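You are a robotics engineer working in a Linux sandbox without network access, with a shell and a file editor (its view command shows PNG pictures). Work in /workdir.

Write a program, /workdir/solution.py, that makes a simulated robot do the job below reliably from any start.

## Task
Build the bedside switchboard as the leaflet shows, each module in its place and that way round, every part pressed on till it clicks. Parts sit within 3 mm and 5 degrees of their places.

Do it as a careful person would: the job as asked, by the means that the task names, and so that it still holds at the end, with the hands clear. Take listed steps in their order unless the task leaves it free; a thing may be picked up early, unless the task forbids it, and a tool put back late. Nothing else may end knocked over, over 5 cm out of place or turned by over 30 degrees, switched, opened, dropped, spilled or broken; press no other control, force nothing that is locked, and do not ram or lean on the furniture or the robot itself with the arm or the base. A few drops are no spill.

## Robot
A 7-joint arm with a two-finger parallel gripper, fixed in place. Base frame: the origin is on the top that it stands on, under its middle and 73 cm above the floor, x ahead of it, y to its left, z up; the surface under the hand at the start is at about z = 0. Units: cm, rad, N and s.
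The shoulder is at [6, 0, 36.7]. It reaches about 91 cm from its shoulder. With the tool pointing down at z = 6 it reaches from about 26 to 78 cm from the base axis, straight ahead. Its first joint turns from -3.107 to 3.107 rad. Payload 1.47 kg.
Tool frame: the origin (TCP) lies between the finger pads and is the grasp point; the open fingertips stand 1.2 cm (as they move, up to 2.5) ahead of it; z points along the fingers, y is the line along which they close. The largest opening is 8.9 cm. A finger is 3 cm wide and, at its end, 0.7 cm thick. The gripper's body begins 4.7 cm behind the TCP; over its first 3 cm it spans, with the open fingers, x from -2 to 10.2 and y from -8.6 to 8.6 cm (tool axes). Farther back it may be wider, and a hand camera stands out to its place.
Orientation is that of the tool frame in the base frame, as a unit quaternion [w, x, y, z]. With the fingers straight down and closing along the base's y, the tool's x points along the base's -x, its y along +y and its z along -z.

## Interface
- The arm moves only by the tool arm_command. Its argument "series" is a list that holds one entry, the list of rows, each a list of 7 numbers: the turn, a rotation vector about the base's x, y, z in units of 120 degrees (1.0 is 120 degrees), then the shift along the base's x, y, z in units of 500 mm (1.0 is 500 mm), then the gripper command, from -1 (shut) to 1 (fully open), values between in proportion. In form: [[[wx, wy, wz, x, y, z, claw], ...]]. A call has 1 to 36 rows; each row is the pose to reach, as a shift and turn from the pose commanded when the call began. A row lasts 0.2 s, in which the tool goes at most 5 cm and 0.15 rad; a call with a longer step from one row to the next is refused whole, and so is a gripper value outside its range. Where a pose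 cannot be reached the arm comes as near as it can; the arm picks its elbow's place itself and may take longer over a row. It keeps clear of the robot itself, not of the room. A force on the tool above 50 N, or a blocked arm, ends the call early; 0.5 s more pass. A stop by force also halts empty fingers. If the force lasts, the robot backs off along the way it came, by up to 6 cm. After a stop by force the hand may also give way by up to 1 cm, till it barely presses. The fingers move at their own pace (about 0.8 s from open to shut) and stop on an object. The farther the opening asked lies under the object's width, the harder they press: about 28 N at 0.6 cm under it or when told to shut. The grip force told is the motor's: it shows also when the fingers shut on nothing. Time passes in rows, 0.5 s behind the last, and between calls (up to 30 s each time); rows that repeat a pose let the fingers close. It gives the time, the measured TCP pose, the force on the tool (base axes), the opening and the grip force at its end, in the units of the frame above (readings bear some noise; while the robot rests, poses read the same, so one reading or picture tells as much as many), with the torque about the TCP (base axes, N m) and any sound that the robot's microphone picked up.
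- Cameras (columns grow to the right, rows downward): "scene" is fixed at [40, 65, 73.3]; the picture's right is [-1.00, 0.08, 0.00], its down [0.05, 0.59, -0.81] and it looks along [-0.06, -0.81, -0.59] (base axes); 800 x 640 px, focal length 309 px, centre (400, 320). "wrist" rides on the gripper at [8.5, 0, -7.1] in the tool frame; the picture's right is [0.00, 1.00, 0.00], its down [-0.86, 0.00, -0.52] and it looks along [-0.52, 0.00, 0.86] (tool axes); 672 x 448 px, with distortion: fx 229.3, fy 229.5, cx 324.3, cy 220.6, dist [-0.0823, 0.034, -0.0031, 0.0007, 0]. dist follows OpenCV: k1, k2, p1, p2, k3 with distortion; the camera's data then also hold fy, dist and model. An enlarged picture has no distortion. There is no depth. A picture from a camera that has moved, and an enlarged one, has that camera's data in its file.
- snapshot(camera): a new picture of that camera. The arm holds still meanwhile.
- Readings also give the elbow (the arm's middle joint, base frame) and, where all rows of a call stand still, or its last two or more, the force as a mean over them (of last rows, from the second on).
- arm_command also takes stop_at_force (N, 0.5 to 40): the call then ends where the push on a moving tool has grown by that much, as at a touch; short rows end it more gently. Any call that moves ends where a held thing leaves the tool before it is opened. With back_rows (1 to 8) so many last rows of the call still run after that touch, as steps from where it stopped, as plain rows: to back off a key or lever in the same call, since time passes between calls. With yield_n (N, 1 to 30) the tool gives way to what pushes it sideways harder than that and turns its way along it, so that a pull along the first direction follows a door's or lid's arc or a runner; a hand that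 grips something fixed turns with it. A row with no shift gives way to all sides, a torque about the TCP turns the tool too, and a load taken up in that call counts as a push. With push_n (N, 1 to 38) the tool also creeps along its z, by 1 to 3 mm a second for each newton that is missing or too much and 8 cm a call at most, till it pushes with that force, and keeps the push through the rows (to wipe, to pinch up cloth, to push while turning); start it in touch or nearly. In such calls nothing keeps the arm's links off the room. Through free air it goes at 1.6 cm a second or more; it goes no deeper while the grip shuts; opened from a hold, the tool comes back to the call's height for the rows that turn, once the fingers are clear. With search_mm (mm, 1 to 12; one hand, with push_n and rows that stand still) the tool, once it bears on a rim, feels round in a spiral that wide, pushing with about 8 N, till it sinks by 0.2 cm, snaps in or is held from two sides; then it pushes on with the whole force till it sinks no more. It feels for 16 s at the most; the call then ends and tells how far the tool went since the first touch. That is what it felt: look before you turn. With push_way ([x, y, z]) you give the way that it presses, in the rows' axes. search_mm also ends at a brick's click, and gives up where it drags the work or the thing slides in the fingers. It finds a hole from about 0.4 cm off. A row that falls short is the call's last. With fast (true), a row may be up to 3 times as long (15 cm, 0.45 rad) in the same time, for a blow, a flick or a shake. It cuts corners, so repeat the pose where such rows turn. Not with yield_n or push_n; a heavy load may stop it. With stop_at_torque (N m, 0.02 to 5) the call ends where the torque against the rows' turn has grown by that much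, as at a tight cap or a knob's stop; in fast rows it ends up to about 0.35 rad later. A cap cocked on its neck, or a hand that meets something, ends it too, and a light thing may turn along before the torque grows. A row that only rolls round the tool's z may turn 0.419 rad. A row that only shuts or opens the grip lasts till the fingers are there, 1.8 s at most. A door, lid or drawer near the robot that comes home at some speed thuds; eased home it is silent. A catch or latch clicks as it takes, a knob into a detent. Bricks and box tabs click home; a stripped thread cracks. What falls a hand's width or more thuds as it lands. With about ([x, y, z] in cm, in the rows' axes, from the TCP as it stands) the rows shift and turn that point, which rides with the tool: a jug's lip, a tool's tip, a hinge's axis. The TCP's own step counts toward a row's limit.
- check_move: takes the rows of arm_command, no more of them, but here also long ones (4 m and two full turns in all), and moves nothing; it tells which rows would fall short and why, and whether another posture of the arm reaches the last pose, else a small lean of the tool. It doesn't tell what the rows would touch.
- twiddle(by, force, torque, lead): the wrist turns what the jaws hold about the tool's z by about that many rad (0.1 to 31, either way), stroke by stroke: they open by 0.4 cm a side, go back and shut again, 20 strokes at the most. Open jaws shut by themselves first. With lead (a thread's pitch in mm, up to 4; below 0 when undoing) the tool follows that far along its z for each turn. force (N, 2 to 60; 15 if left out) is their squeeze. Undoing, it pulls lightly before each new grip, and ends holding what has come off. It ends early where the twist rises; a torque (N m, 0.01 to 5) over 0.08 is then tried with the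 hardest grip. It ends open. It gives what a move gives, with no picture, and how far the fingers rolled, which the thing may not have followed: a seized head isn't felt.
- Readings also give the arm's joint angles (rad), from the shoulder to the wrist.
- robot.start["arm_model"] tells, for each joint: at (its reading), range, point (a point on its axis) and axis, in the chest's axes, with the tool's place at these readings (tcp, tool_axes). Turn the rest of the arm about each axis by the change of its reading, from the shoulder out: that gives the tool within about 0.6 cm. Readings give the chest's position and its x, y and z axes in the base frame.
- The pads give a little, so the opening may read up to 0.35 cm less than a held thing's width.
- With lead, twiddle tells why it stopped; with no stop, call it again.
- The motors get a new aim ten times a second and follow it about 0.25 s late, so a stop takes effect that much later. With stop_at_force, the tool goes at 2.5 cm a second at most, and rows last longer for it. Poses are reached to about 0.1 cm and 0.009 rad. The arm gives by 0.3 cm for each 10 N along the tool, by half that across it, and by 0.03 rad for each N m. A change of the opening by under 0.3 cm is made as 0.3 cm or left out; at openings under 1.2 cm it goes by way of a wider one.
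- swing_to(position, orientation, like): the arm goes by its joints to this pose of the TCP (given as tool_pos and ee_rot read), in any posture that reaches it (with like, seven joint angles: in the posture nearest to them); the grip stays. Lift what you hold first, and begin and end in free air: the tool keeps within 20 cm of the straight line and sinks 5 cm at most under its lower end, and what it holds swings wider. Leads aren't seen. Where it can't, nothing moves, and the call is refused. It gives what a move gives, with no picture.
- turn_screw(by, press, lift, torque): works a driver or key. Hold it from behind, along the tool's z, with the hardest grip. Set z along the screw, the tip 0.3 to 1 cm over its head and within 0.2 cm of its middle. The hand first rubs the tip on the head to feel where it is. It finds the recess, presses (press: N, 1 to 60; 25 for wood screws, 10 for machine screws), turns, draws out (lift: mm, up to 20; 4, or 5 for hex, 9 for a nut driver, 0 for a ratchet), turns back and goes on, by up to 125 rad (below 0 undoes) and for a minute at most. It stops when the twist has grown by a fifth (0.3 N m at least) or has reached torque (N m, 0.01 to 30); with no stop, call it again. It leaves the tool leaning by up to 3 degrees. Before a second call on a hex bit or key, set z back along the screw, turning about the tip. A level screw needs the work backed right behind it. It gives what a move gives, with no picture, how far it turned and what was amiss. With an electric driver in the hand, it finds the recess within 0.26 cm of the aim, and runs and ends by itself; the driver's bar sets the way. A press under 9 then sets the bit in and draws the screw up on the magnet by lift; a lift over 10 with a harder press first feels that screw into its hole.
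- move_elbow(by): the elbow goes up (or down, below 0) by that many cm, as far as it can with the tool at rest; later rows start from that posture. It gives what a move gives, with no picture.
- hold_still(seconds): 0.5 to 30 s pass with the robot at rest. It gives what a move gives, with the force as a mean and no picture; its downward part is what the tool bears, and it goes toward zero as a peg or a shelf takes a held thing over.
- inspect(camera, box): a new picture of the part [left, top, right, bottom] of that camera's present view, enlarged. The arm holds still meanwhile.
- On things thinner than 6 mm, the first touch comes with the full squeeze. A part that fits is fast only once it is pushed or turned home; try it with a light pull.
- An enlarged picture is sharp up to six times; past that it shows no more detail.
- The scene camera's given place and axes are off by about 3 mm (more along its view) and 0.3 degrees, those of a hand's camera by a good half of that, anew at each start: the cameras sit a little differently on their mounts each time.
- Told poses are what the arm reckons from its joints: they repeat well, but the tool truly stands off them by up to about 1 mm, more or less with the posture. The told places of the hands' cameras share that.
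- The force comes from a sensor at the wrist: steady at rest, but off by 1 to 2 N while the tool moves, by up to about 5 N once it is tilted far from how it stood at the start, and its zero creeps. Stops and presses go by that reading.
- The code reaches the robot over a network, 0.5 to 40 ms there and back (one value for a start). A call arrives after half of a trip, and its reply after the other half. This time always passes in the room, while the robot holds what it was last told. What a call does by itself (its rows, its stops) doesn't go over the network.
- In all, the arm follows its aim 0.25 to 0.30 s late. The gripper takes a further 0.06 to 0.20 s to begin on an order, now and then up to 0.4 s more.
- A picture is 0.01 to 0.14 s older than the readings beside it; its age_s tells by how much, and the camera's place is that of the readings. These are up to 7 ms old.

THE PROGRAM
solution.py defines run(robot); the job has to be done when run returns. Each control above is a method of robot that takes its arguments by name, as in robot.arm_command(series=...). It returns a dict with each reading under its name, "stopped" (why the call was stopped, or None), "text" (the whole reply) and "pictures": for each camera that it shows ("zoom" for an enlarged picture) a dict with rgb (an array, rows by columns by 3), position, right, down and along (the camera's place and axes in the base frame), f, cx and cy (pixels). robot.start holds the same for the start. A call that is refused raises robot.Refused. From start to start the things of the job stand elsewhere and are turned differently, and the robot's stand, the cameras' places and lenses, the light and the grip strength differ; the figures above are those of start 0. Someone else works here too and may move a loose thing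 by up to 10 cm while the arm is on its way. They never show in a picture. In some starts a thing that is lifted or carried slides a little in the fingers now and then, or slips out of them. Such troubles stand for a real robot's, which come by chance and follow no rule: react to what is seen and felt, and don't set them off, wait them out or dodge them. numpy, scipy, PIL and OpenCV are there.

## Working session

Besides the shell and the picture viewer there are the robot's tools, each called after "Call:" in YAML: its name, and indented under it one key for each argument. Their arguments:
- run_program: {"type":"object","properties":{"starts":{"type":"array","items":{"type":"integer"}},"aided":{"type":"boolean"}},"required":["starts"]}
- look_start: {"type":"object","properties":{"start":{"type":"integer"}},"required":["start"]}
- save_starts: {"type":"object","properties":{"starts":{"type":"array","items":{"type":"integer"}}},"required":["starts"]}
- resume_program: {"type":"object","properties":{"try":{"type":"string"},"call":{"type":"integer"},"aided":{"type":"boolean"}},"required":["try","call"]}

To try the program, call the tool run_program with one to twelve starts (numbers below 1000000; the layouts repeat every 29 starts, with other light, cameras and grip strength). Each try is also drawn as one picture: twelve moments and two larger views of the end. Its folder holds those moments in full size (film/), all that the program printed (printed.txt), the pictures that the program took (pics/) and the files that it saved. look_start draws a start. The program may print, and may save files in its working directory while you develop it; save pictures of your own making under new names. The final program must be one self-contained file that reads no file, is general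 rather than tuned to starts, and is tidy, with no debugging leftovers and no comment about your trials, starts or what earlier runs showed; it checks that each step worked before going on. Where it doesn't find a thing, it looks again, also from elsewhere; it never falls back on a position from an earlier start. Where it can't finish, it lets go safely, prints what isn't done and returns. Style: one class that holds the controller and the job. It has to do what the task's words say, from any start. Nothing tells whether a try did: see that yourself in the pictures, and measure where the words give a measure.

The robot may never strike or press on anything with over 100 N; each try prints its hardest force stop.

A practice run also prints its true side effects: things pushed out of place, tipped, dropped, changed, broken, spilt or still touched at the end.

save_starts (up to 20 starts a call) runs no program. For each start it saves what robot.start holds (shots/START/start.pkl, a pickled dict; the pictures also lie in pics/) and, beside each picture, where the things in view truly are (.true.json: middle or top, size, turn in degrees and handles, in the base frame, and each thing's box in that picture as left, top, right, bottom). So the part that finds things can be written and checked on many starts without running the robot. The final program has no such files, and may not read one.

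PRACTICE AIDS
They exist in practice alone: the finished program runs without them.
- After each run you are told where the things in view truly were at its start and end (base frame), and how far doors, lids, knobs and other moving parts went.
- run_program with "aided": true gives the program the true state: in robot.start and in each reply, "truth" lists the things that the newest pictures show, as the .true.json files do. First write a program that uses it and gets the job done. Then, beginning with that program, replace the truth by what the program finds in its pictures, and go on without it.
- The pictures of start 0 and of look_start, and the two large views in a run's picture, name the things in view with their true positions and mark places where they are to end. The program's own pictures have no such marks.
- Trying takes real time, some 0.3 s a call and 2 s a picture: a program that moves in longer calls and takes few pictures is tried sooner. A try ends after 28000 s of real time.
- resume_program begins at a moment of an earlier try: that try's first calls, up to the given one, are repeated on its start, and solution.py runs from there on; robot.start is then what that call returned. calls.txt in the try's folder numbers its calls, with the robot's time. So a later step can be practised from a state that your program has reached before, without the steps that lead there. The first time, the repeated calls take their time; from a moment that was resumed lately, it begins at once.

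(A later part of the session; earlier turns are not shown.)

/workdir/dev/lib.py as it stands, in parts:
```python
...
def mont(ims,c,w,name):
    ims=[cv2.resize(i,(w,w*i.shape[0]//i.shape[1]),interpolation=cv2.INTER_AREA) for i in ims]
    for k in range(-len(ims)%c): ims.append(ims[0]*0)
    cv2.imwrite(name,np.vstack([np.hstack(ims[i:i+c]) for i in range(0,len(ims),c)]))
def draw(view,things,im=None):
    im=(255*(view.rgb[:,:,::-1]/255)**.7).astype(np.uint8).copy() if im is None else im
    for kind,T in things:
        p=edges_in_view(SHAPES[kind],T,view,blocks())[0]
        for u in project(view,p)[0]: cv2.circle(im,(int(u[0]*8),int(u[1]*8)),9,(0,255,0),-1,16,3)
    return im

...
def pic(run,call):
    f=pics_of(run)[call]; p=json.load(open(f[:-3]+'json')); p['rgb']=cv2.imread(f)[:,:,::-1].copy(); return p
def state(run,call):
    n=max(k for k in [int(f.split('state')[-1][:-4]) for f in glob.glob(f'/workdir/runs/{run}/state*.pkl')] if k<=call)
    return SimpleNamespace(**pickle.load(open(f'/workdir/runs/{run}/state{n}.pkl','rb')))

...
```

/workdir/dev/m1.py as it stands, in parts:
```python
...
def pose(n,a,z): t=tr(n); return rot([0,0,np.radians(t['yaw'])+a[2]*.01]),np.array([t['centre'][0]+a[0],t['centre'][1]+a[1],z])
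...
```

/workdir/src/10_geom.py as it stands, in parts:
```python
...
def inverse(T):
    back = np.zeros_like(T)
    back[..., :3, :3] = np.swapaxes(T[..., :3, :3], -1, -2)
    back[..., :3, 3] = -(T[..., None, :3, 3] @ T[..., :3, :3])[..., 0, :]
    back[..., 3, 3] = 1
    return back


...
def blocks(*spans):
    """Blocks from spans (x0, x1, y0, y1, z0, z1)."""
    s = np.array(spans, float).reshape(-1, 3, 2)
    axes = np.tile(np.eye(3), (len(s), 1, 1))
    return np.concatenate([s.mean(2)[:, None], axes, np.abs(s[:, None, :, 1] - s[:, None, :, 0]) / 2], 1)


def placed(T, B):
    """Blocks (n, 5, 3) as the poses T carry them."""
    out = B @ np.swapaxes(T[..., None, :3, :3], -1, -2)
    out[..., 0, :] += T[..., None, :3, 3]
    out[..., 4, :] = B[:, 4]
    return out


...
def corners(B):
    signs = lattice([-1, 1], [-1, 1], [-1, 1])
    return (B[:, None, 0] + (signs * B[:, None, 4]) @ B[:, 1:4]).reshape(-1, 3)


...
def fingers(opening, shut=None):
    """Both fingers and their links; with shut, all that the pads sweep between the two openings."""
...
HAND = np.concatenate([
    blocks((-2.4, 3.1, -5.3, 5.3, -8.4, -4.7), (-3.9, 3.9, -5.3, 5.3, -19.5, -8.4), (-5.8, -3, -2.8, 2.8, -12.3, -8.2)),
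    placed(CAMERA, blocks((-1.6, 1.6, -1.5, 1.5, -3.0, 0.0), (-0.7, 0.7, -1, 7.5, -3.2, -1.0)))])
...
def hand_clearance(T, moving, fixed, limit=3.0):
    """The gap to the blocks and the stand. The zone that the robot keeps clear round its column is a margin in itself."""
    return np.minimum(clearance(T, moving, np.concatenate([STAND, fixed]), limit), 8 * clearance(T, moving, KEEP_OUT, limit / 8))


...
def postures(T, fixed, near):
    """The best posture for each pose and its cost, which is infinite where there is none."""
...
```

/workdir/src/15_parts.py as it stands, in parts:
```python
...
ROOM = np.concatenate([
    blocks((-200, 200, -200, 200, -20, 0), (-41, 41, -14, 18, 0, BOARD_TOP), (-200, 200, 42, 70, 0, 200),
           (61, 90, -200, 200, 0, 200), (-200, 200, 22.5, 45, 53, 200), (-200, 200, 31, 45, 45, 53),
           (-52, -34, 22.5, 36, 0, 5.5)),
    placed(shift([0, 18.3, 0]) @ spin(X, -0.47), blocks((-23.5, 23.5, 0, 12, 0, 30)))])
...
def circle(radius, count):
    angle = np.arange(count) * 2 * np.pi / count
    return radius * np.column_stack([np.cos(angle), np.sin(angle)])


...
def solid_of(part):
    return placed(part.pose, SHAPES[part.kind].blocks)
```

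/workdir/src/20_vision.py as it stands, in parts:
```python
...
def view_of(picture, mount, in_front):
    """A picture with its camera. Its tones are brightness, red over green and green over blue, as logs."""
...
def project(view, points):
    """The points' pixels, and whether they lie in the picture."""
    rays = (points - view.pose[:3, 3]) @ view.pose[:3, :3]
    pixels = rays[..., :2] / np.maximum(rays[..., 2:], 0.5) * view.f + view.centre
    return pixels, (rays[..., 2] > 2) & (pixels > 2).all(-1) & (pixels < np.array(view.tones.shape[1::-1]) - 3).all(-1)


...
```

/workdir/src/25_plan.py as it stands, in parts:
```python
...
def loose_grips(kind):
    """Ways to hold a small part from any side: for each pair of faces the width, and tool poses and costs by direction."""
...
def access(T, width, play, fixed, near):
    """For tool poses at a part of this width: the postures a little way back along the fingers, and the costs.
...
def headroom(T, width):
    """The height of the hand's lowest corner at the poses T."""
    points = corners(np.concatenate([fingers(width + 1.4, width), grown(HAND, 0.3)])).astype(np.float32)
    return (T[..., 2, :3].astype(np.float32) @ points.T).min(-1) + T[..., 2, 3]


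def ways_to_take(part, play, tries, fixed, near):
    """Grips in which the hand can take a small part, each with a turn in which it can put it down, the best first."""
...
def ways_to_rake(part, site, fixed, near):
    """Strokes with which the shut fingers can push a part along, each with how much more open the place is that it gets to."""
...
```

Call:
run_program:
  starts: [2,0,1,5,6,10,12,38]
  aided: true

```text
start 2: the program ran to its end; ended at 937 s after 562 calls; force stops 0; side effects: none; picture: runs/022_start2/film.png
truly, at the start (base frame, cm): grid frame middle [30.3, 51.6, 2.4], turned -8.0 degrees; indicator module middle [46.6, 59.5, 1.8], turned 120.0 degrees; white switch module middle [49.9, 45.1, 2.8], turned -84.0 degrees; white switch module middle [45.6, 8.6, 2.8], turned 6.0 degrees; white switch module middle [45.2, -12.0, 2.8], turned -156.0 degrees; white switch module middle [45.1, 24.0, 2.8], turned 86.0 degrees; dimmer module middle [33.2, 33.4, 2.8], turned -122.0 degrees; fan regulator module middle [47.7, 32.9, 2.8], turned 141.0 degrees; three-pin module middle [46.6, -3.8, 3.4], turned -76.0 degrees; red switch module middle [51.8, -23.3, 2.5], turned 4.0 degrees; charger module middle [46.5, 39.5, 3.4], turned -90.0 degrees; blank module middle [46.5, 27.5, 3.4], turned -90.0 degrees; cover plate middle [30.5, -11.5, 2.5], turned -90.0 degrees; small knob middle [22.3, 24.2, 2.5], turned -73.0 degrees; small knob middle [17.6, 5.1, 0.8], turned 72.0 degrees; surface case middle [33.0, 15.5, 4.5], turned -90.0 degrees
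truly, at the end (base frame, cm): indicator module middle [36.6, 21.2, 6.9], turned -90.0 degrees; white switch module middle [36.5, 14.3, 6.9], turned -90.0 degrees; white switch module middle [36.6, 18.9, 6.9], turned -90.0 degrees; white switch module middle [36.6, 16.6, 6.9], turned -90.0 degrees; white switch module middle [29.5, 14.4, 6.9], turned 90.0 degrees; dimmer module middle [36.5, 12.0, 7.3], turned -90.0 degrees; fan regulator module middle [36.5, 9.7, 7.3], turned 90.0 degrees; three-pin module middle [29.5, 20.1, 6.8], turned -90.0 degrees; red switch module middle [29.6, 16.7, 6.9], turned 90.0 degrees; charger module middle [29.5, 12.1, 6.8], turned -90.0 degrees; blank module middle [29.5, 9.8, 6.8], turned -90.0 degrees; cover plate middle [33.0, 15.5, 7.5], turned -90.0 degrees; small knob middle [36.5, 9.7, 9.2], turned -162.0 degrees; small knob middle [36.5, 12.0, 9.2], turned 69.0 degrees; surface case middle [33.0, 15.5, 4.5], turned -90.0 degrees; electrics board middle [35.0, 15.5, 1.5], turned -90.0 degrees
the blank slipped out of the fingers
the switchboard is built
sim 937 calls 562

start 0: the program ran to its end; ended at 1004 s after 451 calls; force stops 0; side effects: none; picture: runs/022_start0/film.png
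truly, at the start (base frame, cm): grid frame middle [53.4, 23.8, 2.4], turned -114.0 degrees; indicator module middle [71.5, 13.4, 2.8], turned -153.0 degrees; white switch module middle [85.3, 18.9, 1.9], turned 37.0 degrees; white switch module middle [50.6, -15.8, 2.8], turned 173.0 degrees; white switch module middle [24.3, -36.3, 2.8], turned -126.0 degrees; white switch module middle [55.2, -8.5, 2.8], turned 48.0 degrees; dimmer module middle [57.3, 7.7, 2.8], turned -149.0 degrees; fan regulator module middle [64.5, 2.4, 2.8], turned 109.0 degrees; three-pin module middle [43.6, -19.3, 3.4], turned 54.0 degrees; red switch module middle [34.1, -40.4, 2.1], turned -51.0 degrees; charger module middle [67.4, 8.6, 2.8], turned -12.0 degrees; blank module middle [62.9, -2.8, 3.4], turned -135.0 degrees; cover plate middle [24.0, -19.1, 2.5], turned -135.0 degrees; small knob middle [37.6, 6.2, 2.5], turned -154.0 degrees; small knob middle [30.1, 1.3, 2.5], turned 48.0 degrees; surface case middle [44.9, -1.8, 4.5], turned -135.0 degrees
truly, at the end (base frame, cm): grid frame middle [44.9, -1.8, 6.6], turned -135.0 degrees; indicator module middle [51.5, -0.2, 6.9], turned -135.0 degrees; white switch module middle [93.0, 22.9, 1.1], turned -71.0 degrees; white switch module middle [46.6, -5.1, 6.9], turned 45.0 degrees; white switch module middle [48.2, -3.5, 6.9], turned -135.0 degrees; white switch module middle [49.8, -1.8, 6.9], turned 46.0 degrees; dimmer module middle [45.0, -6.7, 7.3], turned -135.0 degrees; fan regulator module middle [43.4, -8.4, 7.3], turned 45.0 degrees; three-pin module middle [45.6, 3.9, 6.8], turned -135.0 degrees; red switch module middle [43.2, 1.5, 6.9], turned -135.0 degrees; charger module middle [67.4, 8.6, 2.8], turned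 -12.0 degrees; blank module middle [62.9, -2.8, 3.4], turned -135.0 degrees; cover plate middle [24.0, -19.1, 2.5], turned -135.0 degrees; small knob middle [37.6, 6.2, 2.5], turned -154.0 degrees; small knob middle [30.1, 1.3, 2.5], turned 48.0 degrees; green cloth middle [92.4, 8.4, 1.9], its own corners [[94.0, 6.7, 0.1], [89.2, 0.1, 3.1], [86.3, 10.8, 0.2], [102.1, 12.8, 0.1]], 22% lying open
the switch is no longer where it was
the switch can't be reached
the switch can't be reached
the switch can't be reached
the switch can't be reached
the switch can't be reached
the switch can't be reached
the switch can't be reached
the switch can't be reached
the switch can't be reached
the switch can't be reached
not done: switch, charger, blank, cover, knob, knob
sim 1004 calls 451

start 1: the program ran to its end; ended at 815 s after 498 calls; force stops 0; side effects: none; picture: runs/022_start1/film.png
truly, at the start (base frame, cm): grid frame middle [59.2, 30.2, 2.4], turned -154.0 degrees; indicator module middle [79.5, 11.8, 2.8], turned -160.0 degrees; white switch module middle [79.7, 20.6, 2.8], turned -45.0 degrees; white switch module middle [49.9, -13.3, 2.8], turned 169.0 degrees; white switch module middle [36.3, -40.8, 1.8], turned -28.0 degrees; white switch module middle [63.8, -2.2, 2.8], turned -138.0 degrees; dimmer module middle [58.0, -7.8, 3.9], turned -135.0 degrees; fan regulator module middle [67.0, 7.0, 2.8], turned -112.0 degrees; three-pin module middle [40.2, -21.1, 3.4], turned 27.0 degrees; red switch module middle [24.9, -38.1, 1.1], turned -53.0 degrees; charger module middle [72.7, 10.7, 2.8], turned -1.0 degrees; blank module middle [68.9, -0.3, 2.8], turned -135.0 degrees; cover plate middle [27.6, -15.6, 2.5], turned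 -135.0 degrees; small knob middle [44.7, 13.8, 2.5], turned 26.0 degrees; small knob middle [31.9, 2.8, 2.5], turned -153.0 degrees; surface case middle [48.4, 1.8, 4.5], turned -135.0 degrees
truly, at the end (base frame, cm): grid frame middle [48.5, 1.8, 6.6], turned -135.0 degrees; indicator module middle [55.1, 3.4, 6.9], turned -135.0 degrees; white switch module middle [53.5, 1.7, 6.9], turned -135.0 degrees; white switch module middle [50.2, -1.6, 6.9], turned -134.0 degrees; white switch module middle [45.3, 3.4, 6.9], turned -135.0 degrees; white switch module middle [51.8, 0.1, 6.9], turned -135.0 degrees; dimmer module middle [48.6, -3.2, 7.3], turned -135.0 degrees; fan regulator module middle [47.0, -4.8, 7.3], turned -135.0 degrees; three-pin module middle [49.3, 7.5, 6.8], turned -135.0 degrees; red switch module middle [46.9, 5.0, 6.9], turned -135.0 degrees; charger module middle [43.6, 1.8, 6.8], turned -135.0 degrees; blank module middle [42.0, 0.1, 6.8], turned -135.0 degrees; cover plate middle [48.5, 1.8, 7.5], turned -135.0 degrees; small knob middle [47.0, -4.8, 9.2], turned -44.0 degrees; small knob middle [48.6, -3.2, 9.2], turned -118.0 degrees; surface case middle [48.5, 1.8, 4.5], turned -135.0 degrees
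the switchboard is built
sim 815 calls 498

start 5: the program ran to its end; ended at 803 s after 507 calls; force stops 0; side effects: none; picture: runs/022_start5/film.png
truly, at the start (base frame, cm): grid frame middle [63.3, -26.5, 2.4], turned 90.0 degrees; indicator module middle [59.8, -49.5, 2.8], turned -158.0 degrees; white switch module middle [75.2, -40.7, 2.8], turned -58.0 degrees; white switch module middle [23.5, -46.5, 3.5], turned 180.0 degrees; white switch module middle [-8.4, -50.4, 1.1], turned 89.0 degrees; white switch module middle [19.4, -43.7, 2.8], turned 1.0 degrees; dimmer module middle [51.7, -29.3, 2.8], turned 74.0 degrees; fan regulator module middle [53.3, -41.3, 2.8], turned -144.0 degrees; three-pin module middle [14.0, -46.5, 3.4], turned 180.0 degrees; red switch module middle [6.0, -47.0, 2.8], turned -81.0 degrees; charger module middle [48.4, -21.6, 2.8], turned 5.0 degrees; blank module middle [33.8, -46.5, 2.8], turned 58.0 degrees; cover plate middle [8.5, -30.5, 2.5], turned -180.0 degrees; small knob middle [32.8, -12.4, 0.9], turned -13.0 degrees; small knob middle [33.7, -23.1, 2.5], turned 174.0 degrees; surface case middle [35.5, -33.0, 4.5], turned 180.0 degrees
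truly, at the end (base frame, cm): indicator module middle [41.3, -36.5, 6.9], turned 0.0 degrees; white switch module middle [36.7, -36.5, 6.9], turned 0.0 degrees; white switch module middle [39.0, -36.5, 6.9], turned 180.0 degrees; white switch module middle [34.4, -36.5, 6.9], turned 180.0 degrees; white switch module middle [34.4, -29.5, 6.9], turned 0.0 degrees; dimmer module middle [32.1, -36.5, 7.3], turned 0.0 degrees; fan regulator module middle [29.8, -36.5, 7.3], turned 0.0 degrees; three-pin module middle [40.2, -29.5, 6.8], turned -180.0 degrees; red switch module middle [36.7, -29.5, 6.9], turned 0.0 degrees; charger module middle [32.1, -29.5, 6.8], turned 0.0 degrees; blank module middle [29.8, -29.5, 6.8], turned 180.0 degrees; cover plate middle [35.6, -33.0, 7.5], turned 180.0 degrees; small knob middle [29.8, -36.5, 9.2], turned -24.0 degrees; small knob middle [32.1, -36.5, 9.2], turned 106.0 degrees; surface case middle [35.6, -33.0, 4.5], turned -180.0 degrees; electrics board middle [35.5, -35.0, 1.5], turned 180.0 degrees
the switchboard is built
sim 803 calls 506

start 6: the program ran to its end; ended at 1236 s after 666 calls; force stops 0; side effects: none; picture: runs/022_start6/film.png
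truly, at the start (base frame, cm): grid frame middle [60.8, 25.7, 2.4], turned -28.0 degrees; indicator module middle [52.3, 15.5, 2.8], turned 32.0 degrees; white switch module middle [78.3, 4.0, 2.1], turned -40.0 degrees; white switch module middle [42.5, -19.1, 2.8], turned 169.0 degrees; white switch module middle [35.9, -38.4, 2.1], turned -45.0 degrees; white switch module middle [58.8, -8.4, 2.8], turned -28.0 degrees; dimmer module middle [49.5, -14.3, 2.8], turned 41.0 degrees; fan regulator module middle [65.2, 6.0, 2.8], turned -61.0 degrees; three-pin module middle [39.2, -26.5, 3.4], turned -135.0 degrees; red switch module middle [24.1, -42.7, 1.1], turned -80.0 degrees; charger module middle [82.9, 17.4, 2.8], turned 45.0 degrees; blank module middle [65.0, -3.6, 2.8], turned -81.0 degrees; cover plate middle [24.0, -19.1, 2.5], turned -135.0 degrees; small knob middle [46.2, 21.1, 0.8], turned 50.0 degrees; small knob middle [29.8, 0.8, 2.5], turned 142.0 degrees; surface case middle [44.9, -1.8, 4.5], turned -135.0 degrees
truly, at the end (base frame, cm): grid frame middle [44.9, -1.8, 6.6], turned -135.0 degrees; indicator module middle [51.4, -0.3, 6.9], turned -135.0 degrees; white switch module middle [78.3, 3.9, 2.1], turned -45.0 degrees; white switch module middle [46.6, -5.1, 6.9], turned -135.0 degrees; white switch module middle [48.2, -3.5, 6.9], turned -135.0 degrees; white switch module middle [49.8, -1.9, 6.9], turned -135.0 degrees; dimmer module middle [44.9, -6.8, 7.3], turned 45.0 degrees; fan regulator module middle [43.3, -8.4, 7.3], turned -135.0 degrees; three-pin module middle [45.6, 3.9, 6.8], turned -135.0 degrees; red switch module middle [43.2, 1.4, 6.9], turned -135.0 degrees; charger module middle [82.9, 17.4, 2.8], turned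 46.0 degrees; blank module middle [65.0, -3.6, 2.8], turned -81.0 degrees; cover plate middle [24.1, -19.1, 2.5], turned -135.0 degrees; small knob middle [46.2, 21.1, 0.8], turned 50.0 degrees; small knob middle [29.9, 0.8, 2.5], turned 142.0 degrees; switchboard leaflet middle [65.4, -22.3, 13.3], turned -135.0 degrees
the indicator can't be reached
the switch can't be reached
the switch can't be reached
the switch can't be reached
the switch can't be reached
the switch can't be reached
the switch can't be reached
the switch can't be reached
the switch can't be reached
the switch can't be reached
the switch can't be reached
the switch can't be reached
not done: switch, charger, blank, cover, knob, knob
sim 1236 calls 659

start 10: the program ran to its end; ended at 945 s after 608 calls; force stops 0; side effects: none; picture: runs/022_start10/film.png
truly, at the start (base frame, cm): grid frame middle [64.4, 29.7, 2.4], turned -100.0 degrees; indicator module middle [79.7, 20.3, 2.8], turned 124.0 degrees; white switch module middle [81.5, 13.0, 2.8], turned -78.0 degrees; white switch module middle [48.5, -20.3, 2.8], turned 27.0 degrees; white switch module middle [34.4, -25.8, 2.8], turned 82.0 degrees; white switch module middle [58.9, 13.7, 2.8], turned 36.0 degrees; dimmer module middle [54.5, -12.7, 2.8], turned -150.0 degrees; fan regulator module middle [69.0, 2.6, 2.8], turned 50.0 degrees; three-pin module middle [42.8, -23.0, 3.4], turned -135.0 degrees; red switch module middle [29.7, -40.8, 1.7], turned -156.0 degrees; charger module middle [83.8, 26.3, 2.2], turned 50.0 degrees; blank module middle [63.5, 7.2, 2.8], turned 52.0 degrees; cover plate middle [27.6, -15.6, 2.5], turned -135.0 degrees; small knob middle [47.4, 16.5, 2.5], turned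 -175.0 degrees; small knob middle [34.2, 5.9, 2.5], turned -47.0 degrees; surface case middle [48.4, 1.8, 4.5], turned -135.0 degrees
truly, at the end (base frame, cm): indicator module middle [55.1, 3.3, 6.9], turned -136.0 degrees; white switch module middle [53.5, 1.7, 6.9], turned 45.0 degrees; white switch module middle [45.3, 3.4, 6.9], turned 45.0 degrees; white switch module middle [51.9, 0.1, 6.9], turned 45.0 degrees; white switch module middle [50.2, -1.6, 6.9], turned 45.0 degrees; dimmer module middle [48.6, -3.2, 7.3], turned -135.0 degrees; fan regulator module middle [47.0, -4.8, 7.3], turned 45.0 degrees; three-pin module middle [49.3, 7.5, 6.8], turned -135.0 degrees; red switch module middle [46.9, 5.0, 6.9], turned 45.0 degrees; charger module middle [43.7, 1.8, 6.8], turned 45.0 degrees; blank module middle [42.0, 0.2, 6.8], turned 45.0 degrees; cover plate middle [48.6, 1.8, 7.5], turned -135.0 degrees; small knob middle [47.0, -4.8, 9.2], turned 114.0 degrees; small knob middle [48.6, -3.2, 9.2], turned -83.0 degrees; surface case middle [48.6, 1.8, 4.5], turned -135.0 degrees; electrics board middle [49.9, 0.3, 1.5], turned -135.0 degrees
the switch is no longer where it was
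the dimmer slipped out of the fingers
the switchboard is built
sim 945 calls 608

start 12: the program ran to its end; ended at 1146 s after 705 calls; force stops 0; side effects: none; picture: runs/022_start12/film.png
truly, at the start (base frame, cm): grid frame middle [60.0, 25.0, 2.4], turned 8.0 degrees; indicator module middle [71.8, 6.2, 2.8], turned -142.0 degrees; white switch module middle [46.4, 16.2, 2.8], turned 64.0 degrees; white switch module middle [45.2, -23.6, 2.8], turned 150.0 degrees; white switch module middle [18.3, -35.0, 2.2], turned -140.0 degrees; white switch module middle [58.7, -7.1, 3.5], turned -135.0 degrees; dimmer module middle [52.4, 10.4, 2.8], turned 28.0 degrees; fan regulator module middle [50.1, -14.8, 2.8], turned 45.0 degrees; three-pin module middle [39.2, -26.5, 3.4], turned -135.0 degrees; red switch module middle [32.2, -42.0, 2.1], turned -45.0 degrees; charger module middle [86.5, 20.0, 1.7], turned 52.0 degrees; blank module middle [66.6, 0.6, 2.8], turned 9.0 degrees; cover plate middle [24.0, -19.1, 2.5], turned -135.0 degrees; small knob middle [29.2, 8.7, 0.8], turned 102.0 degrees; small knob middle [42.4, 10.0, 2.5], turned 48.0 degrees; surface case middle [44.9, -1.8, 4.5], turned -135.0 degrees
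truly, at the end (base frame, cm): grid frame middle [44.9, -1.8, 6.6], turned -135.0 degrees; indicator module middle [51.5, -0.2, 6.9], turned -135.0 degrees; white switch module middle [48.2, -3.5, 6.9], turned -135.0 degrees; white switch module middle [41.7, -0.2, 6.9], turned 45.0 degrees; white switch module middle [46.6, -5.1, 6.9], turned 45.0 degrees; white switch module middle [49.9, -1.9, 6.9], turned -135.0 degrees; dimmer module middle [45.0, -6.8, 7.3], turned -135.0 degrees; fan regulator module middle [43.4, -8.4, 7.3], turned 46.0 degrees; three-pin module middle [45.7, 3.9, 6.8], turned -135.0 degrees; red switch module middle [43.3, 1.5, 6.9], turned -134.0 degrees; charger module middle [40.0, -1.8, 6.8], turned 45.0 degrees; blank module middle [38.4, -3.5, 6.8], turned -135.0 degrees; cover plate middle [44.9, -1.8, 7.5], turned -135.0 degrees; small knob middle [43.4, -8.4, 9.2], turned 155.0 degrees; small knob middle [45.0, -6.8, 9.2], turned -29.0 degrees; surface case middle [44.9, -1.8, 4.5], turned -135.0 degrees
the fingers missed the switch
the knob is no longer where it was
the knob is no longer where it was
the knob is no longer where it was
the knob is no longer where it was
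the knob is no longer where it was
the switchboard is built
sim 1146 calls 705

start 38: the program ran to its end; ended at 1096 s after 587 calls; force stops 0; side effects: none; picture: runs/022_start38/film.png
truly, at the start (base frame, cm): grid frame middle [11.3, 31.4, 2.4], turned -28.0 degrees; indicator module middle [18.6, 43.4, 2.3], turned 140.0 degrees; white switch module middle [26.5, 43.8, 2.8], turned 160.0 degrees; white switch module middle [55.0, 13.2, 2.8], turned 174.0 degrees; white switch module middle [79.6, -15.3, 2.1], turned -45.0 degrees; white switch module middle [46.0, 19.8, 3.5], turned -45.0 degrees; dimmer module middle [35.8, 20.6, 2.8], turned 165.0 degrees; fan regulator module middle [37.5, 28.3, 3.9], turned -45.0 degrees; three-pin module middle [62.2, -1.6, 3.4], turned -59.0 degrees; red switch module middle [78.7, -2.7, 1.8], turned 63.0 degrees; charger module middle [33.2, 32.5, 3.4], turned -45.0 degrees; blank module middle [41.7, 24.0, 3.4], turned -45.0 degrees; cover plate middle [58.0, -14.8, 2.5], turned -45.0 degrees; small knob middle [16.3, 8.6, 0.9], turned 145.0 degrees; small knob middle [33.5, -5.7, 2.5], turned 3.0 degrees; green cloth middle [30.4, 53.5, 1.9], its own corners [[32.2, 55.1, 0.1], [38.7, 50.3, 3.1], [28.1, 47.4, 0.2], [26.1, 63.2, 0.1]], 22% lying open
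truly, at the end (base frame, cm): indicator module middle [39.0, 12.6, 6.9], turned -45.0 degrees; white switch module middle [43.9, 7.7, 6.9], turned 135.0 degrees; white switch module middle [39.0, 2.8, 6.9], turned 136.0 degrees; white switch module middle [42.3, 9.4, 6.9], turned -45.0 degrees; white switch module middle [40.7, 11.0, 6.9], turned -45.0 degrees; dimmer module middle [45.6, 6.1, 7.3], turned 135.0 degrees; fan regulator module middle [47.1, 4.5, 7.3], turned -45.0 degrees; three-pin module middle [34.9, 6.8, 6.8], turned -45.0 degrees; red switch module middle [37.4, 4.4, 6.9], turned -45.0 degrees; charger module middle [40.6, 1.2, 6.8], turned -45.0 degrees; blank module middle [42.2, -0.5, 6.8], turned -45.0 degrees; cover plate middle [40.6, 6.1, 7.5], turned -45.0 degrees; small knob middle [47.1, 4.5, 9.2], turned 146.0 degrees; small knob middle [45.6, 6.1, 9.2], turned 62.0 degrees; surface case middle [40.6, 6.1, 4.5], turned -45.0 degrees; electrics board middle [42.1, 7.4, 1.5], turned -45.0 degrees
what seemed the switch is the blank
the knob can't be reached
the knob slipped out of the fingers
the switchboard is built
sim 1096 calls 587
```

```bash
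cd /workdir; grep -vE "photo|travel<look|travel<view" runs/022_start0/log.txt | awk '/== step 8/{f=1} f' | sed -n '18,60p' | cut -c1-200; grep "stock switch" runs/022_start0/log.txt | head -4;  echo ------; grep -E "stock (switch|indicator|charger)|^==|^!!|REFUSED|rake" runs/022_start6/log.txt | cut -c1-180 | head -60
```

```text
343 567.0 <genexpr><travel<pick  [-22.81 -28.92  13.12] w 6.02 F [0.1 0.3 0.2]   
344 568.4 <genexpr><travel<pick  [-23.6  -27.93   7.26] w 6.02 F [0.  0.2 0.1]   
   confirm red [-22.35 -23.49   1.07] up 0.04 m 0.81 moved [ 0.05 -0.15 -0.  ] True err [ 0.01  0.09 -0.02] tilt 87/87 yaw 120/-60.0
346 571.0 approach<pick<rearrange {'stop_at_force': 6} [-22.82 -25.06   3.14] w 6.02 F [0.1 0.2 0.2]   
347 572.7 pick<rearrange<<genexpr>  [-22.82 -25.06   3.15] w 4.48 F [-0.1  0.3  0.5]   
348 574.1 withdraw<pick<rearrange  [-22.71 -25.02   7.68] w 4.48 F [ 0.2  0.1 -0.4]   
349 576.0 <genexpr><travel<put  [-17.99 -21.83  10.32] w 4.48 F [0.2 0.4 0.6]   
350 577.9 <genexpr><travel<put  [-23.57 -22.24   6.39] w 4.48 F [0.  0.1 0.2]   
351 581.6 put<rearrange<<genexpr> {'stop_at_force': 3} [-22.61 -26.04   3.51] w 4.48 F [0.1 0.3 1.2]   STOP stopped in row 12: the force on the tool changed by as much as was asked; the commanded pose
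352 582.5 let_go<put<rearrange  [-22.61 -26.04   3.51] w 5.7 F [0.1 0.4 0.5]   
353 583.9 withdraw<put<rearrange  [-23.53 -22.21   6.69] w 5.7 F [-0.2  0.3  0.6]   
354 585.3 grip<pick<do_step  [-23.54 -22.2    6.69] w 6.02 F [-0.1  0.3  0.8]   
355 586.5 <genexpr><travel<pick  [-23.36 -21.11  12.38] w 6.02 F [0.1 0.7 0.7]   
356 587.9 <genexpr><travel<pick  [-22.15 -27.42   9.85] w 6.02 F [0.1 0.2 0.3]   
   confirm red [-22.1  -27.99   1.65] up 1.00 m 0.91 moved [ 0.02  0.06 -0.  ] True err [-0.08  0.06 -0.  ] tilt 0/0 yaw 150/-30.0
358 590.6 approach<pick<do_step {'stop_at_force': 6} [-22.29 -27.49   4.88] w 6.02 F [0.1 0.3 0.2]   
359 592.3 pick<do_step  [-22.31 -27.51   4.91] w 4.51 F [0.1 0.4 0.4]   
360 593.6 withdraw<pick<do_step  [-22.23 -27.47   9.41] w 4.51 F [0.2 0.2 0. ]   
361 595.2 <genexpr><travel<hover  [-13.58 -12.38  19.15] w 4.51 F [-0.2  0.3  0.1]   
362 596.8 <genexpr><travel<hover  [-0.61 -3.51 15.46] w 4.51 F [-0.1  0.5  0. ] dq 0.21  
   hold red [0.03 0.02 0.02] [ 0.    0.01 -0.  ] err [ 0.    0.09 -0.07] tilt 1/0 yaw -135/-134.0
364 599.4 set_in<do_step {'stop_at_force': 4} [-0.78 -3.49 12.05] w 4.51 F [-0.3  0.2  0.7]   STOP stopped in row 8: the force on the tool changed by as much as was asked; the commanded pose now lies 
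365 603.0 push<set_in<do_step {'push_n': 8, 'search_mm': 4} [-0.69 -3.6  10.69] w 4.51 F [0.5 0.6 0.8]   STOP stopped in row 3: it sank and bears again, or is held from two sides; the commanded pose i
366 604.8 push<set_in<do_step {'push_n': 25, 'yield_n': 2} [-0.65 -3.55  9.99] w 4.51 F [-3.5  0.6 23.7]  HEARD snap 
367 605.5 do_step  [-0.65 -3.56 10.  ] w 4.51 F [4.2 1.  4.8]   
368 606.9 let_go<do_step  [-0.63 -3.57  9.99] w 5.28 F [-0.1  0.3  0.5]   
369 607.9 do_step  [-0.37 -3.8  12.76] w 5.28 F [0.  0.6 0.3]   
== step 9 switch call 369 cpu 96
370 609.1 grip<view_from_above<check_work  [-0.38 -3.78 12.76] w 8.9 F [0.2 0.4 0.1]   
   seat [0. 0. 0.] 0.0 err [ 0.48 -0.43  0.13] tilt 1/0 yaw -135/-135.0
!!  the switch can't be reached
== step 9 switch call 372 cpu 142
   on work []
   stock switch [-51.49  16.65   1.07] up 0.04 m 0.81
   missing []
!!  the switch can't be reached
== step 9 switch call 380 cpu 190
   on work []
   stock switch [-51.48  16.68   1.07] up 0.04 m 0.79
   missing []
!!  the switch can't be reached
== step 9 switch call 388 cpu 240
   on work []
   stock switch [-43.3   14.     1.83] up -0.04 m 0.84
   stock switch [-2.62 11.96  2.77] up 0.04 m 0.83
   stock switch [39.07  9.82  2.77] up 0.04 m 0.82
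   stock switch [ 5.91 13.71  2.77] up 0.04 m 0.78
------
   swing_to <genexpr><travel<look REFUSED it found no way there; nothing moved [-0.11  0.19  0.02  2.22 -0.61  1.38  1.68] [-1.48 -0.67 -0.    2.75  0.28  1.12  2.49]
   swing_to <genexpr><travel<look REFUSED it found no way there; nothing moved [-0.78 -0.24 -0.01  2.49 -0.17  1.25  2.09] [-1.48 -0.67 -0.    2.75  0.28  1.12  2.49]
   swing_to <genexpr><travel<look REFUSED it found no way there; nothing moved [-1.13 -0.46 -0.01  2.62  0.05  1.19  2.3 ] [-1.48 -0.67 -0.    2.75  0.28  1.12  2.49]
   swing_to <genexpr><travel<look REFUSED it found no way there; nothing moved [-1.29 -0.56 -0.02  2.69  0.16  1.15  2.4 ] [-1.48 -0.67 -0.    2.75  0.28  1.12  2.49]
   stock charger [-40.23  13.01   2.77] up 0.04 m 0.85
   stock switch [-5.16 14.43  2.77] up 0.04 m 0.68
   stock switch [32.06 19.57  2.15] up 0.37 m 0.66
   stock switch [13.99 10.35  2.77] up 0.04 m 0.65
   stock switch [-27.73  19.08   2.32] up -0.33 m 0.65
   stock indicator [-17.46  -7.08   2.77] up 0.04 m 0.61
== step 0 grid call 54 cpu 130
== step 1 indicator call 89 cpu 137
!!  the indicator can't be reached
== step 1 indicator call 130 cpu 176
   stock indicator [-27.74  19.3    2.28] up -0.23 m 0.66
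   stock charger [-40.23  13.15   2.77] up 0.04 m 0.68
   stock switch [-5.   14.46  2.77] up 0.04 m 0.66
   stock switch [32.26 19.54  2.15] up 0.37 m 0.59
   stock switch [14.13 10.36  2.77] up 0.04 m 0.55
   stock indicator [-21.83  -7.96   3.35] up 1.00 m 0.60
   stock switch [-27.69  19.25   2.28] up -0.23 m 0.66
   stock switch [32.33 19.75  2.24] up 0.37 m 0.62
   stock switch [14.23 10.42  2.77] up 0.04 m 0.59
== step 2 switch call 251 cpu 223
== step 3 switch call 293 cpu 225
!!  the switch can't be reached
== step 3 switch call 296 cpu 242
   stock switch [-27.72  19.29   2.28] up -0.20 m 0.69
   stock charger [-40.34  12.99   2.77] up 0.04 m 0.74
   stock switch [32.1  19.7   2.24] up 0.37 m 0.66
   stock switch [14.09 10.31  2.77] up 0.04 m 0.60
   stock switch [-27.85  19.08   2.28] up -0.20 m 0.63
== step 4 switch call 407 cpu 264
== step 5 dimmer call 448 cpu 266
== step 6 fan call 480 cpu 267
== step 7 socket call 498 cpu 267
== step 8 red call 516 cpu 267
   swing_to <genexpr><travel<put REFUSED it found no way there; nothing moved [-0.63  0.01 -0.31  2.97  0.49 -0.73 -0.05] [ 0.25 -0.05 -0.15  2.66 -0.3   0.51  1.5 ]
   swing_to <genexpr><travel<put REFUSED it found no way there; nothing moved [-0.63  0.01 -0.31  2.97  0.49 -0.73 -0.05] [-0.19 -0.02 -0.23  2.82  0.09 -0.11  0.73]
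   swing_to <genexpr><travel<put REFUSED it found no way there; nothing moved [-0.31 -0.01 -0.09  2.82  0.18 -0.11  0.66] [ 0.25 -0.05 -0.15  2.66 -0.3   0.51  1.5 ]
== step 9 switch call 565 cpu 271
!!  the switch can't be reached
== step 9 switch call 568 cpu 288
   stock switch [-27.79  19.35   2.28] up -0.25 m 0.69
!!  the switch can't be reached
== step 9 switch call 578 cpu 309
   stock switch [-27.69  19.32   2.36] up -0.33 m 0.66
!!  the switch can't be reached
== step 9 switch call 588 cpu 337
   stock switch [-27.63  19.29   2.07] up -0.22 m 0.66
!!  the switch can't be reached
== step 9 switch call 598 cpu 359
   stock switch [-27.8   19.32   2.36] up -0.33 m 0.67
!!  the switch can't be reached
== step 9 switch call 608 cpu 379
   stock switch [-27.63  19.37   2.13] up -0.17 m 0.61
!!  the switch can't be reached
== step 9 switch call 618 cpu 399
   stock switch [-27.74  19.22   1.96] up -0.25 m 0.71
!!  the switch can't be reached
```

View /workdir/runs/022_start0/film.png

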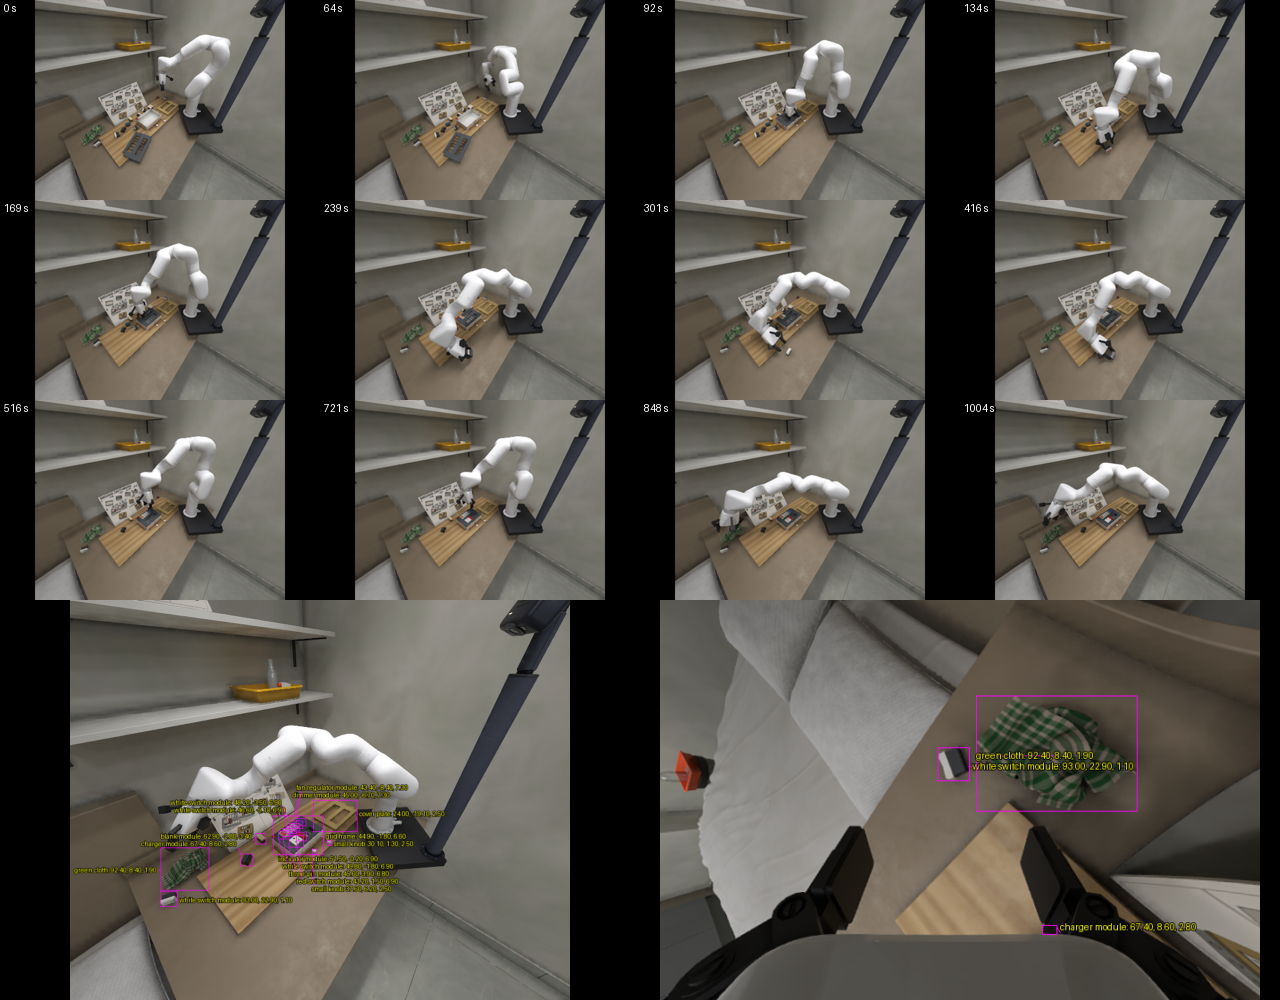

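```bash
cd /workdir; grep -vE "photo|travel<look|travel<view" runs/022_start0/log.txt | grep -n -B12 -A8 "no longer" | cut -c1-200; grep -n "stock switch" runs/022_start0/log.txt | head -8; cat runs/022_start0/printed.txt | head -5
```

```text
76-101 168.7 set_in<do_step {'stop_at_force': 4} [-5.8   3.42 11.61] w 4.48 F [ 0.4 -0.3  0.1]   STOP stopped in row 11: the force on the tool changed by as much as was asked; the commanded pose now l
77-102 182.3 push<set_in<do_step {'push_n': 8, 'search_mm': 4} [-5.53  3.29 10.7 ] w 4.51 F [ 0.6 -0.3  0.6]   STOP stopped in row 3: it sank and bears again, or is held from two sides; the commanded 
78-103 184.0 push<set_in<do_step {'push_n': 25, 'yield_n': 2} [-5.51  3.38  9.98] w 4.51 F [-5.8 -1.7 24.5]  HEARD snap 
79-104 184.8 do_step  [-5.5   3.37  9.98] w 4.51 F [ 1.8 -1.3  8.5]   
80-105 186.6 let_go<do_step  [-5.48  3.37  9.98] w 5.31 F [0.2 0.  0.4]   
81-106 187.6 do_step  [-5.28  3.01 12.5 ] w 5.31 F [ 0.2 -0.1 -0.1]   
82-== step 2 switch call 106 cpu 82
83-107 188.7 grip<view_from_above<check_work  [-5.25  3.11 12.51] w 8.9 F [0.2 0.1 0.1]   
84-   seat [0. 0. 0.] 0.0 err [ 0.48 -0.43  0.13] tilt 1/0 yaw -135/-135.0
85-110 192.2 grip<pick<rearrange  [-0.01 -0.05 21.02] w 4.99 F [-0.1 -0.1  0.1]   
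86-111 194.6 <genexpr><travel<pick  [-40.47  12.92   8.41] w 4.99 F [ 0.1 -0.2  0. ]   
87-   confirm switch [-43.3   14.     1.83] up -0.04 m 0.11 moved [0. 0. 0.] False err [-6.56 -3.17  0.73] tilt 92/87 yaw 37/-71.0
88:!!  the switch is no longer where it was
89-== step 2 switch call 112 cpu 83
90-113 195.9 grip<view_from_above<search_work  [-40.45  12.94   8.41] w 8.9 F [ 0.  -0.2  0. ]   
91-   on work []
92-   stock switch [-51.52  16.67   1.07] up 0.04 m 0.82
93-   missing []
94-124 211.0 grip<pick<rearrange  [-31.91  17.8   17.74] w 4.99 F [0.1 0.  0.1]   
95-125 212.5 <genexpr><travel<pick  [-17.12  16.7   18.85] w 4.99 F [ 0.3 -0.1  0. ]   
96-126 213.8 <genexpr><travel<pick  [-2.77 11.96 10.25] w 4.99 F [ 0.   0.  -0.2]   
48:   stock switch [-43.3   14.     1.83] up -0.04 m 0.84
49:   stock switch [-2.62 11.96  2.77] up 0.04 m 0.83
50:   stock switch [39.07  9.82  2.77] up 0.04 m 0.82
52:   stock switch [ 5.91 13.71  2.77] up 0.04 m 0.78
158:   stock switch [-51.52  16.67   1.07] up 0.04 m 0.82
458:   stock switch [-51.49  16.65   1.07] up 0.04 m 0.81
471:   stock switch [-51.48  16.68   1.07] up 0.04 m 0.79
486:   stock switch [-51.48  16.63   1.07] up 0.04 m 0.80
the switch is no longer where it was
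the switch can't be reached
the switch can't be reached
the switch can't be reached
the switch can't be reached
```

```bash
cd /workdir; grep -H -A5 -E "confirm.*False" runs/01[5-9]*/log.txt runs/02*/log.txt | grep -E "confirm.*False|stock" | cut -c6-190 | head -50; sed -n 108,116p runs/022_start0/calls.txt | cut -c1-300
```

```text
015_start4/log.txt:   confirm switch [ 28.87 -11.62   3.6 ] up -1.00 m 0.44 moved [0. 0. 0.] False err [-33.62 -12.08  -3.42] tilt 180/0 yaw 134/45.0
015_start4/log.txt-   stock cover [26.99 -2.42  2.39] up 1.00 m 0.80
015_start4/log.txt-   stock fan [-20.13  12.9    2.77] up 0.04 m 0.66
015_start4/log.txt-   stock charger [-26.47  16.34   2.77] up 0.04 m 0.71
015_start4/log.txt-   stock red [34.97  9.88  2.77] up 0.04 m 0.78
015_start4/log.txt-   stock blank [-13.41   3.24   2.77] up 0.04 m 0.71
017_start3/log.txt:   confirm knob [  7.23 -15.85   0.9 ] up 0.00 m 0.41 moved [0. 0. 0.] False err [ 0.11 -0.    0.  ] tilt 90/90 yaw 2/-88.0
017_start4/log.txt:   confirm indicator [-43.03   6.7    1.9 ] up 0.09 m 0.10 moved [0. 0. 0.] False err [-5.92  1.36  0.81] tilt 85/87 yaw 29/-70.0
018_start5/log.txt:   confirm knob [5.98 9.59 2.6 ] up 0.00 m 0.34 moved [0. 0. 0.] False err [ -4.07 -17.65   0.1 ] tilt 90/0 yaw 93/174.0
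019_start1/log.txt:   confirm grid [-11.23  -1.75   6.63] up 0.92 m 0.37 moved [0. 0. 0.] False err [-0.12 -0.18  0.43] tilt 23/22 yaw -137/-140.0
019_start1/log.txt:   confirm knob [ -5.87 -11.23   2.45] up 1.00 m 0.41 moved [0. 0. 0.] False err [-0.12  0.13 -0.05] tilt 0/0 yaw 45/26.0
019_start1/log.txt-   stock grid [-11.56  -2.59   6.14] up 0.93 m 0.74
019_start1/log.txt-   stock knob [ -5.91 -11.21   2.45] up 1.00 m 0.83
019_start2/log.txt:   confirm charger [-4.28  4.11  9.06] up -0.95 m 0.40 moved [0. 0. 0.] False err [ -9.41 -19.69   5.66] tilt 161/0 yaw -89/-90.0
019_start2/log.txt:   confirm charger [-28.09  -4.07   3.35] up 1.00 m 0.29 moved [0. 0. 0.] False err [-17.69   4.22  -0.05] tilt 0/1 yaw 0/-89.0
019_start2/log.txt-   stock cover [27.01 -2.45  2.42] up 1.00 m 0.94
019_start2/log.txt-   stock blank [-12.01  13.47   3.35] up 1.00 m 0.75
019_start2/log.txt-   stock switch [27.58 12.07  2.77] up 0.04 m 0.76
019_start2/log.txt-   stock red [38.91 18.99  2.32] up 0.35 m 0.60
019_start2/log.txt-   stock switch [-8.67 12.05  2.77] up 0.04 m 0.78
019_start2/log.txt:   confirm switch [-25.29   2.86   2.77] up 0.04 m 0.43 moved [0. 0. 0.] False err [ 0.22  0.16 -3.42] tilt 87/68 yaw 60/-177.0
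019_start5/log.txt:   confirm dimmer [-16.33  -2.46   2.77] up 0.04 m 0.43 moved [0. 0. 0.] False err [ 0.1   0.17 -0.  ] tilt 87/87 yaw -106/74.0
019_start5/log.txt:   confirm fan [-5.95  5.06  6.89] up 0.99 m 0.31 moved [0. 0. 0.] False err [11.71  0.69 -1.02] tilt 8/30 yaw -179/-180.0
019_start5/log.txt:   confirm fan [-5.49  5.43  8.98] up 0.99 m 0.20 moved [0. 0. 0.] False err [11.27  0.28  1.07] tilt 8/30 yaw -176/-180.0
019_start5/log.txt:   confirm fan [-5.83  5.51  8.32] up 0.98 m 0.30 moved [0. 0. 0.] False err [11.69  0.17  0.42] tilt 10/30 yaw 177/-180.0
019_start5/log.txt:   confirm fan [-5.65  5.55  8.67] up 0.97 m 0.23 moved [0. 0. 0.] False err [11.45  0.09  0.75] tilt 14/30 yaw -177/-180.0
019_start9/log.txt:   confirm dimmer [-14.1    6.66   2.77] up 0.04 m 0.41 moved [0. 0. 0.] False err [ 0.05 -0.08 -0.  ] tilt 87/87 yaw -15/165.0
019_start9/log.txt:   confirm dimmer [-14.06   6.71   2.77] up 0.04 m 0.37 moved [0. 0. 0.] False err [ 0.11 -0.08 -0.  ] tilt 87/87 yaw -15/165.0
019_start9/log.txt-   stock grid [-7.14  3.05  7.07] up 1.00 m 0.80
021_start3/log.txt:   confirm knob [3.88 3.48 9.54] up 0.98 m 0.38 moved [0. 0. 0.] False err [ 0.03 -0.14 -0.16] tilt 11/27 yaw -82/10.0
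021_start9/log.txt:   confirm indicator [-32.48   8.94   3.55] up -1.00 m 0.23 moved [0. 0. 0.] False err [ 5.57 -0.55 -0.05] tilt 180/180 yaw -73/-72.0
021_start9/log.txt:   confirm fan [-18.    13.53   3.35] up 1.00 m 0.37 moved [0. 0. 0.] False err [ 1.87 -2.42  1.05] tilt 0/87 yaw -45/-55.0
021_start9/log.txt-   stock dimmer [-19.44   3.45   2.77] up 0.04 m 0.85
021_start9/log.txt-   stock fan [-20.53  13.81   2.77] up 0.04 m 0.78
021_start9/log.txt:   confirm cover [9.75 1.25 8.24] up 0.95 m 0.40 moved [0. 0. 0.] False err [0.14 0.08 0.34] tilt 18/15 yaw -39/-37.0
022_start0/log.txt:   confirm switch [-43.3   14.     1.83] up -0.04 m 0.11 moved [0. 0. 0.] False err [-6.56 -3.17  0.73] tilt 92/87 yaw 37/-71.0
022_start10/log.txt:   confirm switch [15.43 15.65  2.77] up 0.04 m 0.43 moved [0. 0. 0.] False err [-4.08 -6.06 -0.02] tilt 87/87 yaw 26/17.0
022_start12/log.txt:   confirm knob [  3.49 -18.55   0.75] up 1.00 m 0.39 moved [0. 0. 0.] False err [ 0.07  0.23 -0.05] tilt 0/180 yaw -39/102.0
022_start12/log.txt:   confirm knob [  3.53 -18.53   0.75] up 1.00 m 0.44 moved [0. 0. 0.] False err [ 0.05  0.2  -0.05] tilt 0/180 yaw 64/102.0
022_start12/log.txt:   confirm knob [  3.48 -18.54   0.75] up 1.00 m 0.42 moved [0. 0. 0.] False err [ 0.08  0.24 -0.05] tilt 0/180 yaw -158/102.0
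022_start12/log.txt:   confirm knob [  3.48 -18.48   0.75] up 1.00 m 0.44 moved [0. 0. 0.] False err [ 0.12  0.19 -0.05] tilt 0/180 yaw -167/102.0
022_start12/log.txt:   confirm knob [  3.53 -18.49   0.75] up 1.00 m 0.44 moved [0. 0. 0.] False err [ 0.09  0.17 -0.05] tilt 0/180 yaw 60/102.0
108 189.9 s swing_to
109 190.0 s inspect
110 192.2 s arm_command
111 194.6 s swing_to
112 194.7 s inspect
113 195.9 s arm_command
114 198.3 s swing_to
115 198.3 s inspect
116 201.2 s swing_to
```

```bash
cd /workdir/dev; cat > t_far.py <<'EOF'
from lib import *
near=np.array([0,-.5,0,2.6,0,1,0.])
S=state('022_start6',565); room=placed(S.site,ROOM)
p=[p for p in S.loose if p.kind=='switch'][0]
print(inverse(S.site)@p.pose)
fixed=np.concatenate([room]+[solid_of(o) for o in S.loose+S.built if o is not p])
for width,G,price in loose_grips('switch'):
    T=(p.pose@G[np.isfinite(price)]).reshape(-1,4,4)
    T=T[(T[:,2,2]<-0.3)&(headroom(T,width)>0.16)]
    mv=np.concatenate([fingers(width+0.8,width),HAND])
    g=np.concatenate([hand_clearance(b,mv,fixed,1.2) for b in np.array_split(T,len(T)//1000+1)])
    for lim in (0.1,-0.4):
        ok=T[g>lim]; c=postures(ok,fixed,near)[1] if len(ok) else np.array([])
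        c2=postures(ok,room[:2],near)[1] if len(ok) else np.array([])
        a=access(ok,width,0.8,fixed,near)[1] if len(ok) else np.array([])
        print(width,len(T),lim,len(ok),np.isfinite(c).sum(),np.isfinite(c2).sum(),np.isfinite(a).sum(), np.unique(np.round(ok[:,:3,2]@S.site[:3,:3],1),axis=0)[[0,-1]].tolist() if len(ok) else '')
print(len(ways_to_take(p,.8,30,fixed,near)), len(ways_to_rake(p,S.site,fixed,near)))
EOF
python3 t_far.py; ls ../runs/022_start6/pics | tail -5; grep -n "photo" ../runs/022_start6/log.txt | tail -5
```

```text
[[  0.09  -0.71   0.69 -29.  ]
 [ -0.37   0.62   0.69  17.94]
 [ -0.93  -0.32  -0.2    2.62]
 [  0.     0.     0.     1.  ]]
4.5 988 0.1 12 0 0 0 [[0.2, -0.3, -0.9], [0.4, -0.1, -0.9]]
4.5 988 -0.4 126 0 0 0 [[0.2, -0.3, -0.9], [0.7, 0.6, -0.4]]
4.0 937 0.1 155 0 0 0 [[0.1, -0.4, -0.9], [0.7, 0.5, -0.5]]
4.0 937 -0.4 342 0 0 0 [[-0.0, -0.5, -0.9], [0.7, 0.5, -0.5]]
2.2 0 0.1 0 0 0 0 
2.2 0 -0.4 0 0 0 0 
3.6000000000000005 3645 0.1 67 0 0 0 [[0.1, -0.4, -0.9], [0.4, -0.6, -0.6]]
3.6000000000000005 3645 -0.4 218 0 13 0 [[-0.7, 0.5, -0.5], [0.4, -0.6, -0.6]]
0 0
713_zoom.png
715_zoom.json
715_zoom.png
717_zoom.json
717_zoom.png
849:650 photo view_from_above<search_work [210, 48, 439, 269]
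852:652 photo views_of<search [195, 6, 475, 296]
854:654 photo views_of<search [133, 0, 452, 313]
856:656 photo views_of<search [179, 0, 488, 252]
858:658 photo views_of<search [213, 20, 530, 338]
```

```bash
cd /workdir/dev; rm -f /tmp/*.jpg; python3 - <<'EOF'
from lib import *
S=state('022_start6',565); p=[p for p in S.loose if p.kind=='switch'][0]
ims=[]
for c in (652,654,656,658):
    q=pic('022_start6',c); v=view_of(q,S.mount,blocks()); v.rgb=q['rgb']; im=draw(v,[('switch',p.pose)])
    cs=corners(placed(S.site,ROOM[-1:]))
    for i in range(8):
        for j in range(i):
            if bin(i^j).count('1')==1:
                P=np.linspace(cs[i],cs[j],60); u=project(v,P)[0]
                for x in u:
                    if np.abs(x).max()<3000: cv2.circle(im,(int(x[0]),int(x[1])),1,(0,0,255),-1)
    ims.append(cv2.resize(im,(700,600)))
mont(ims,2,700,'/tmp/a.jpg')
EOF
```

```text
(no output)
```

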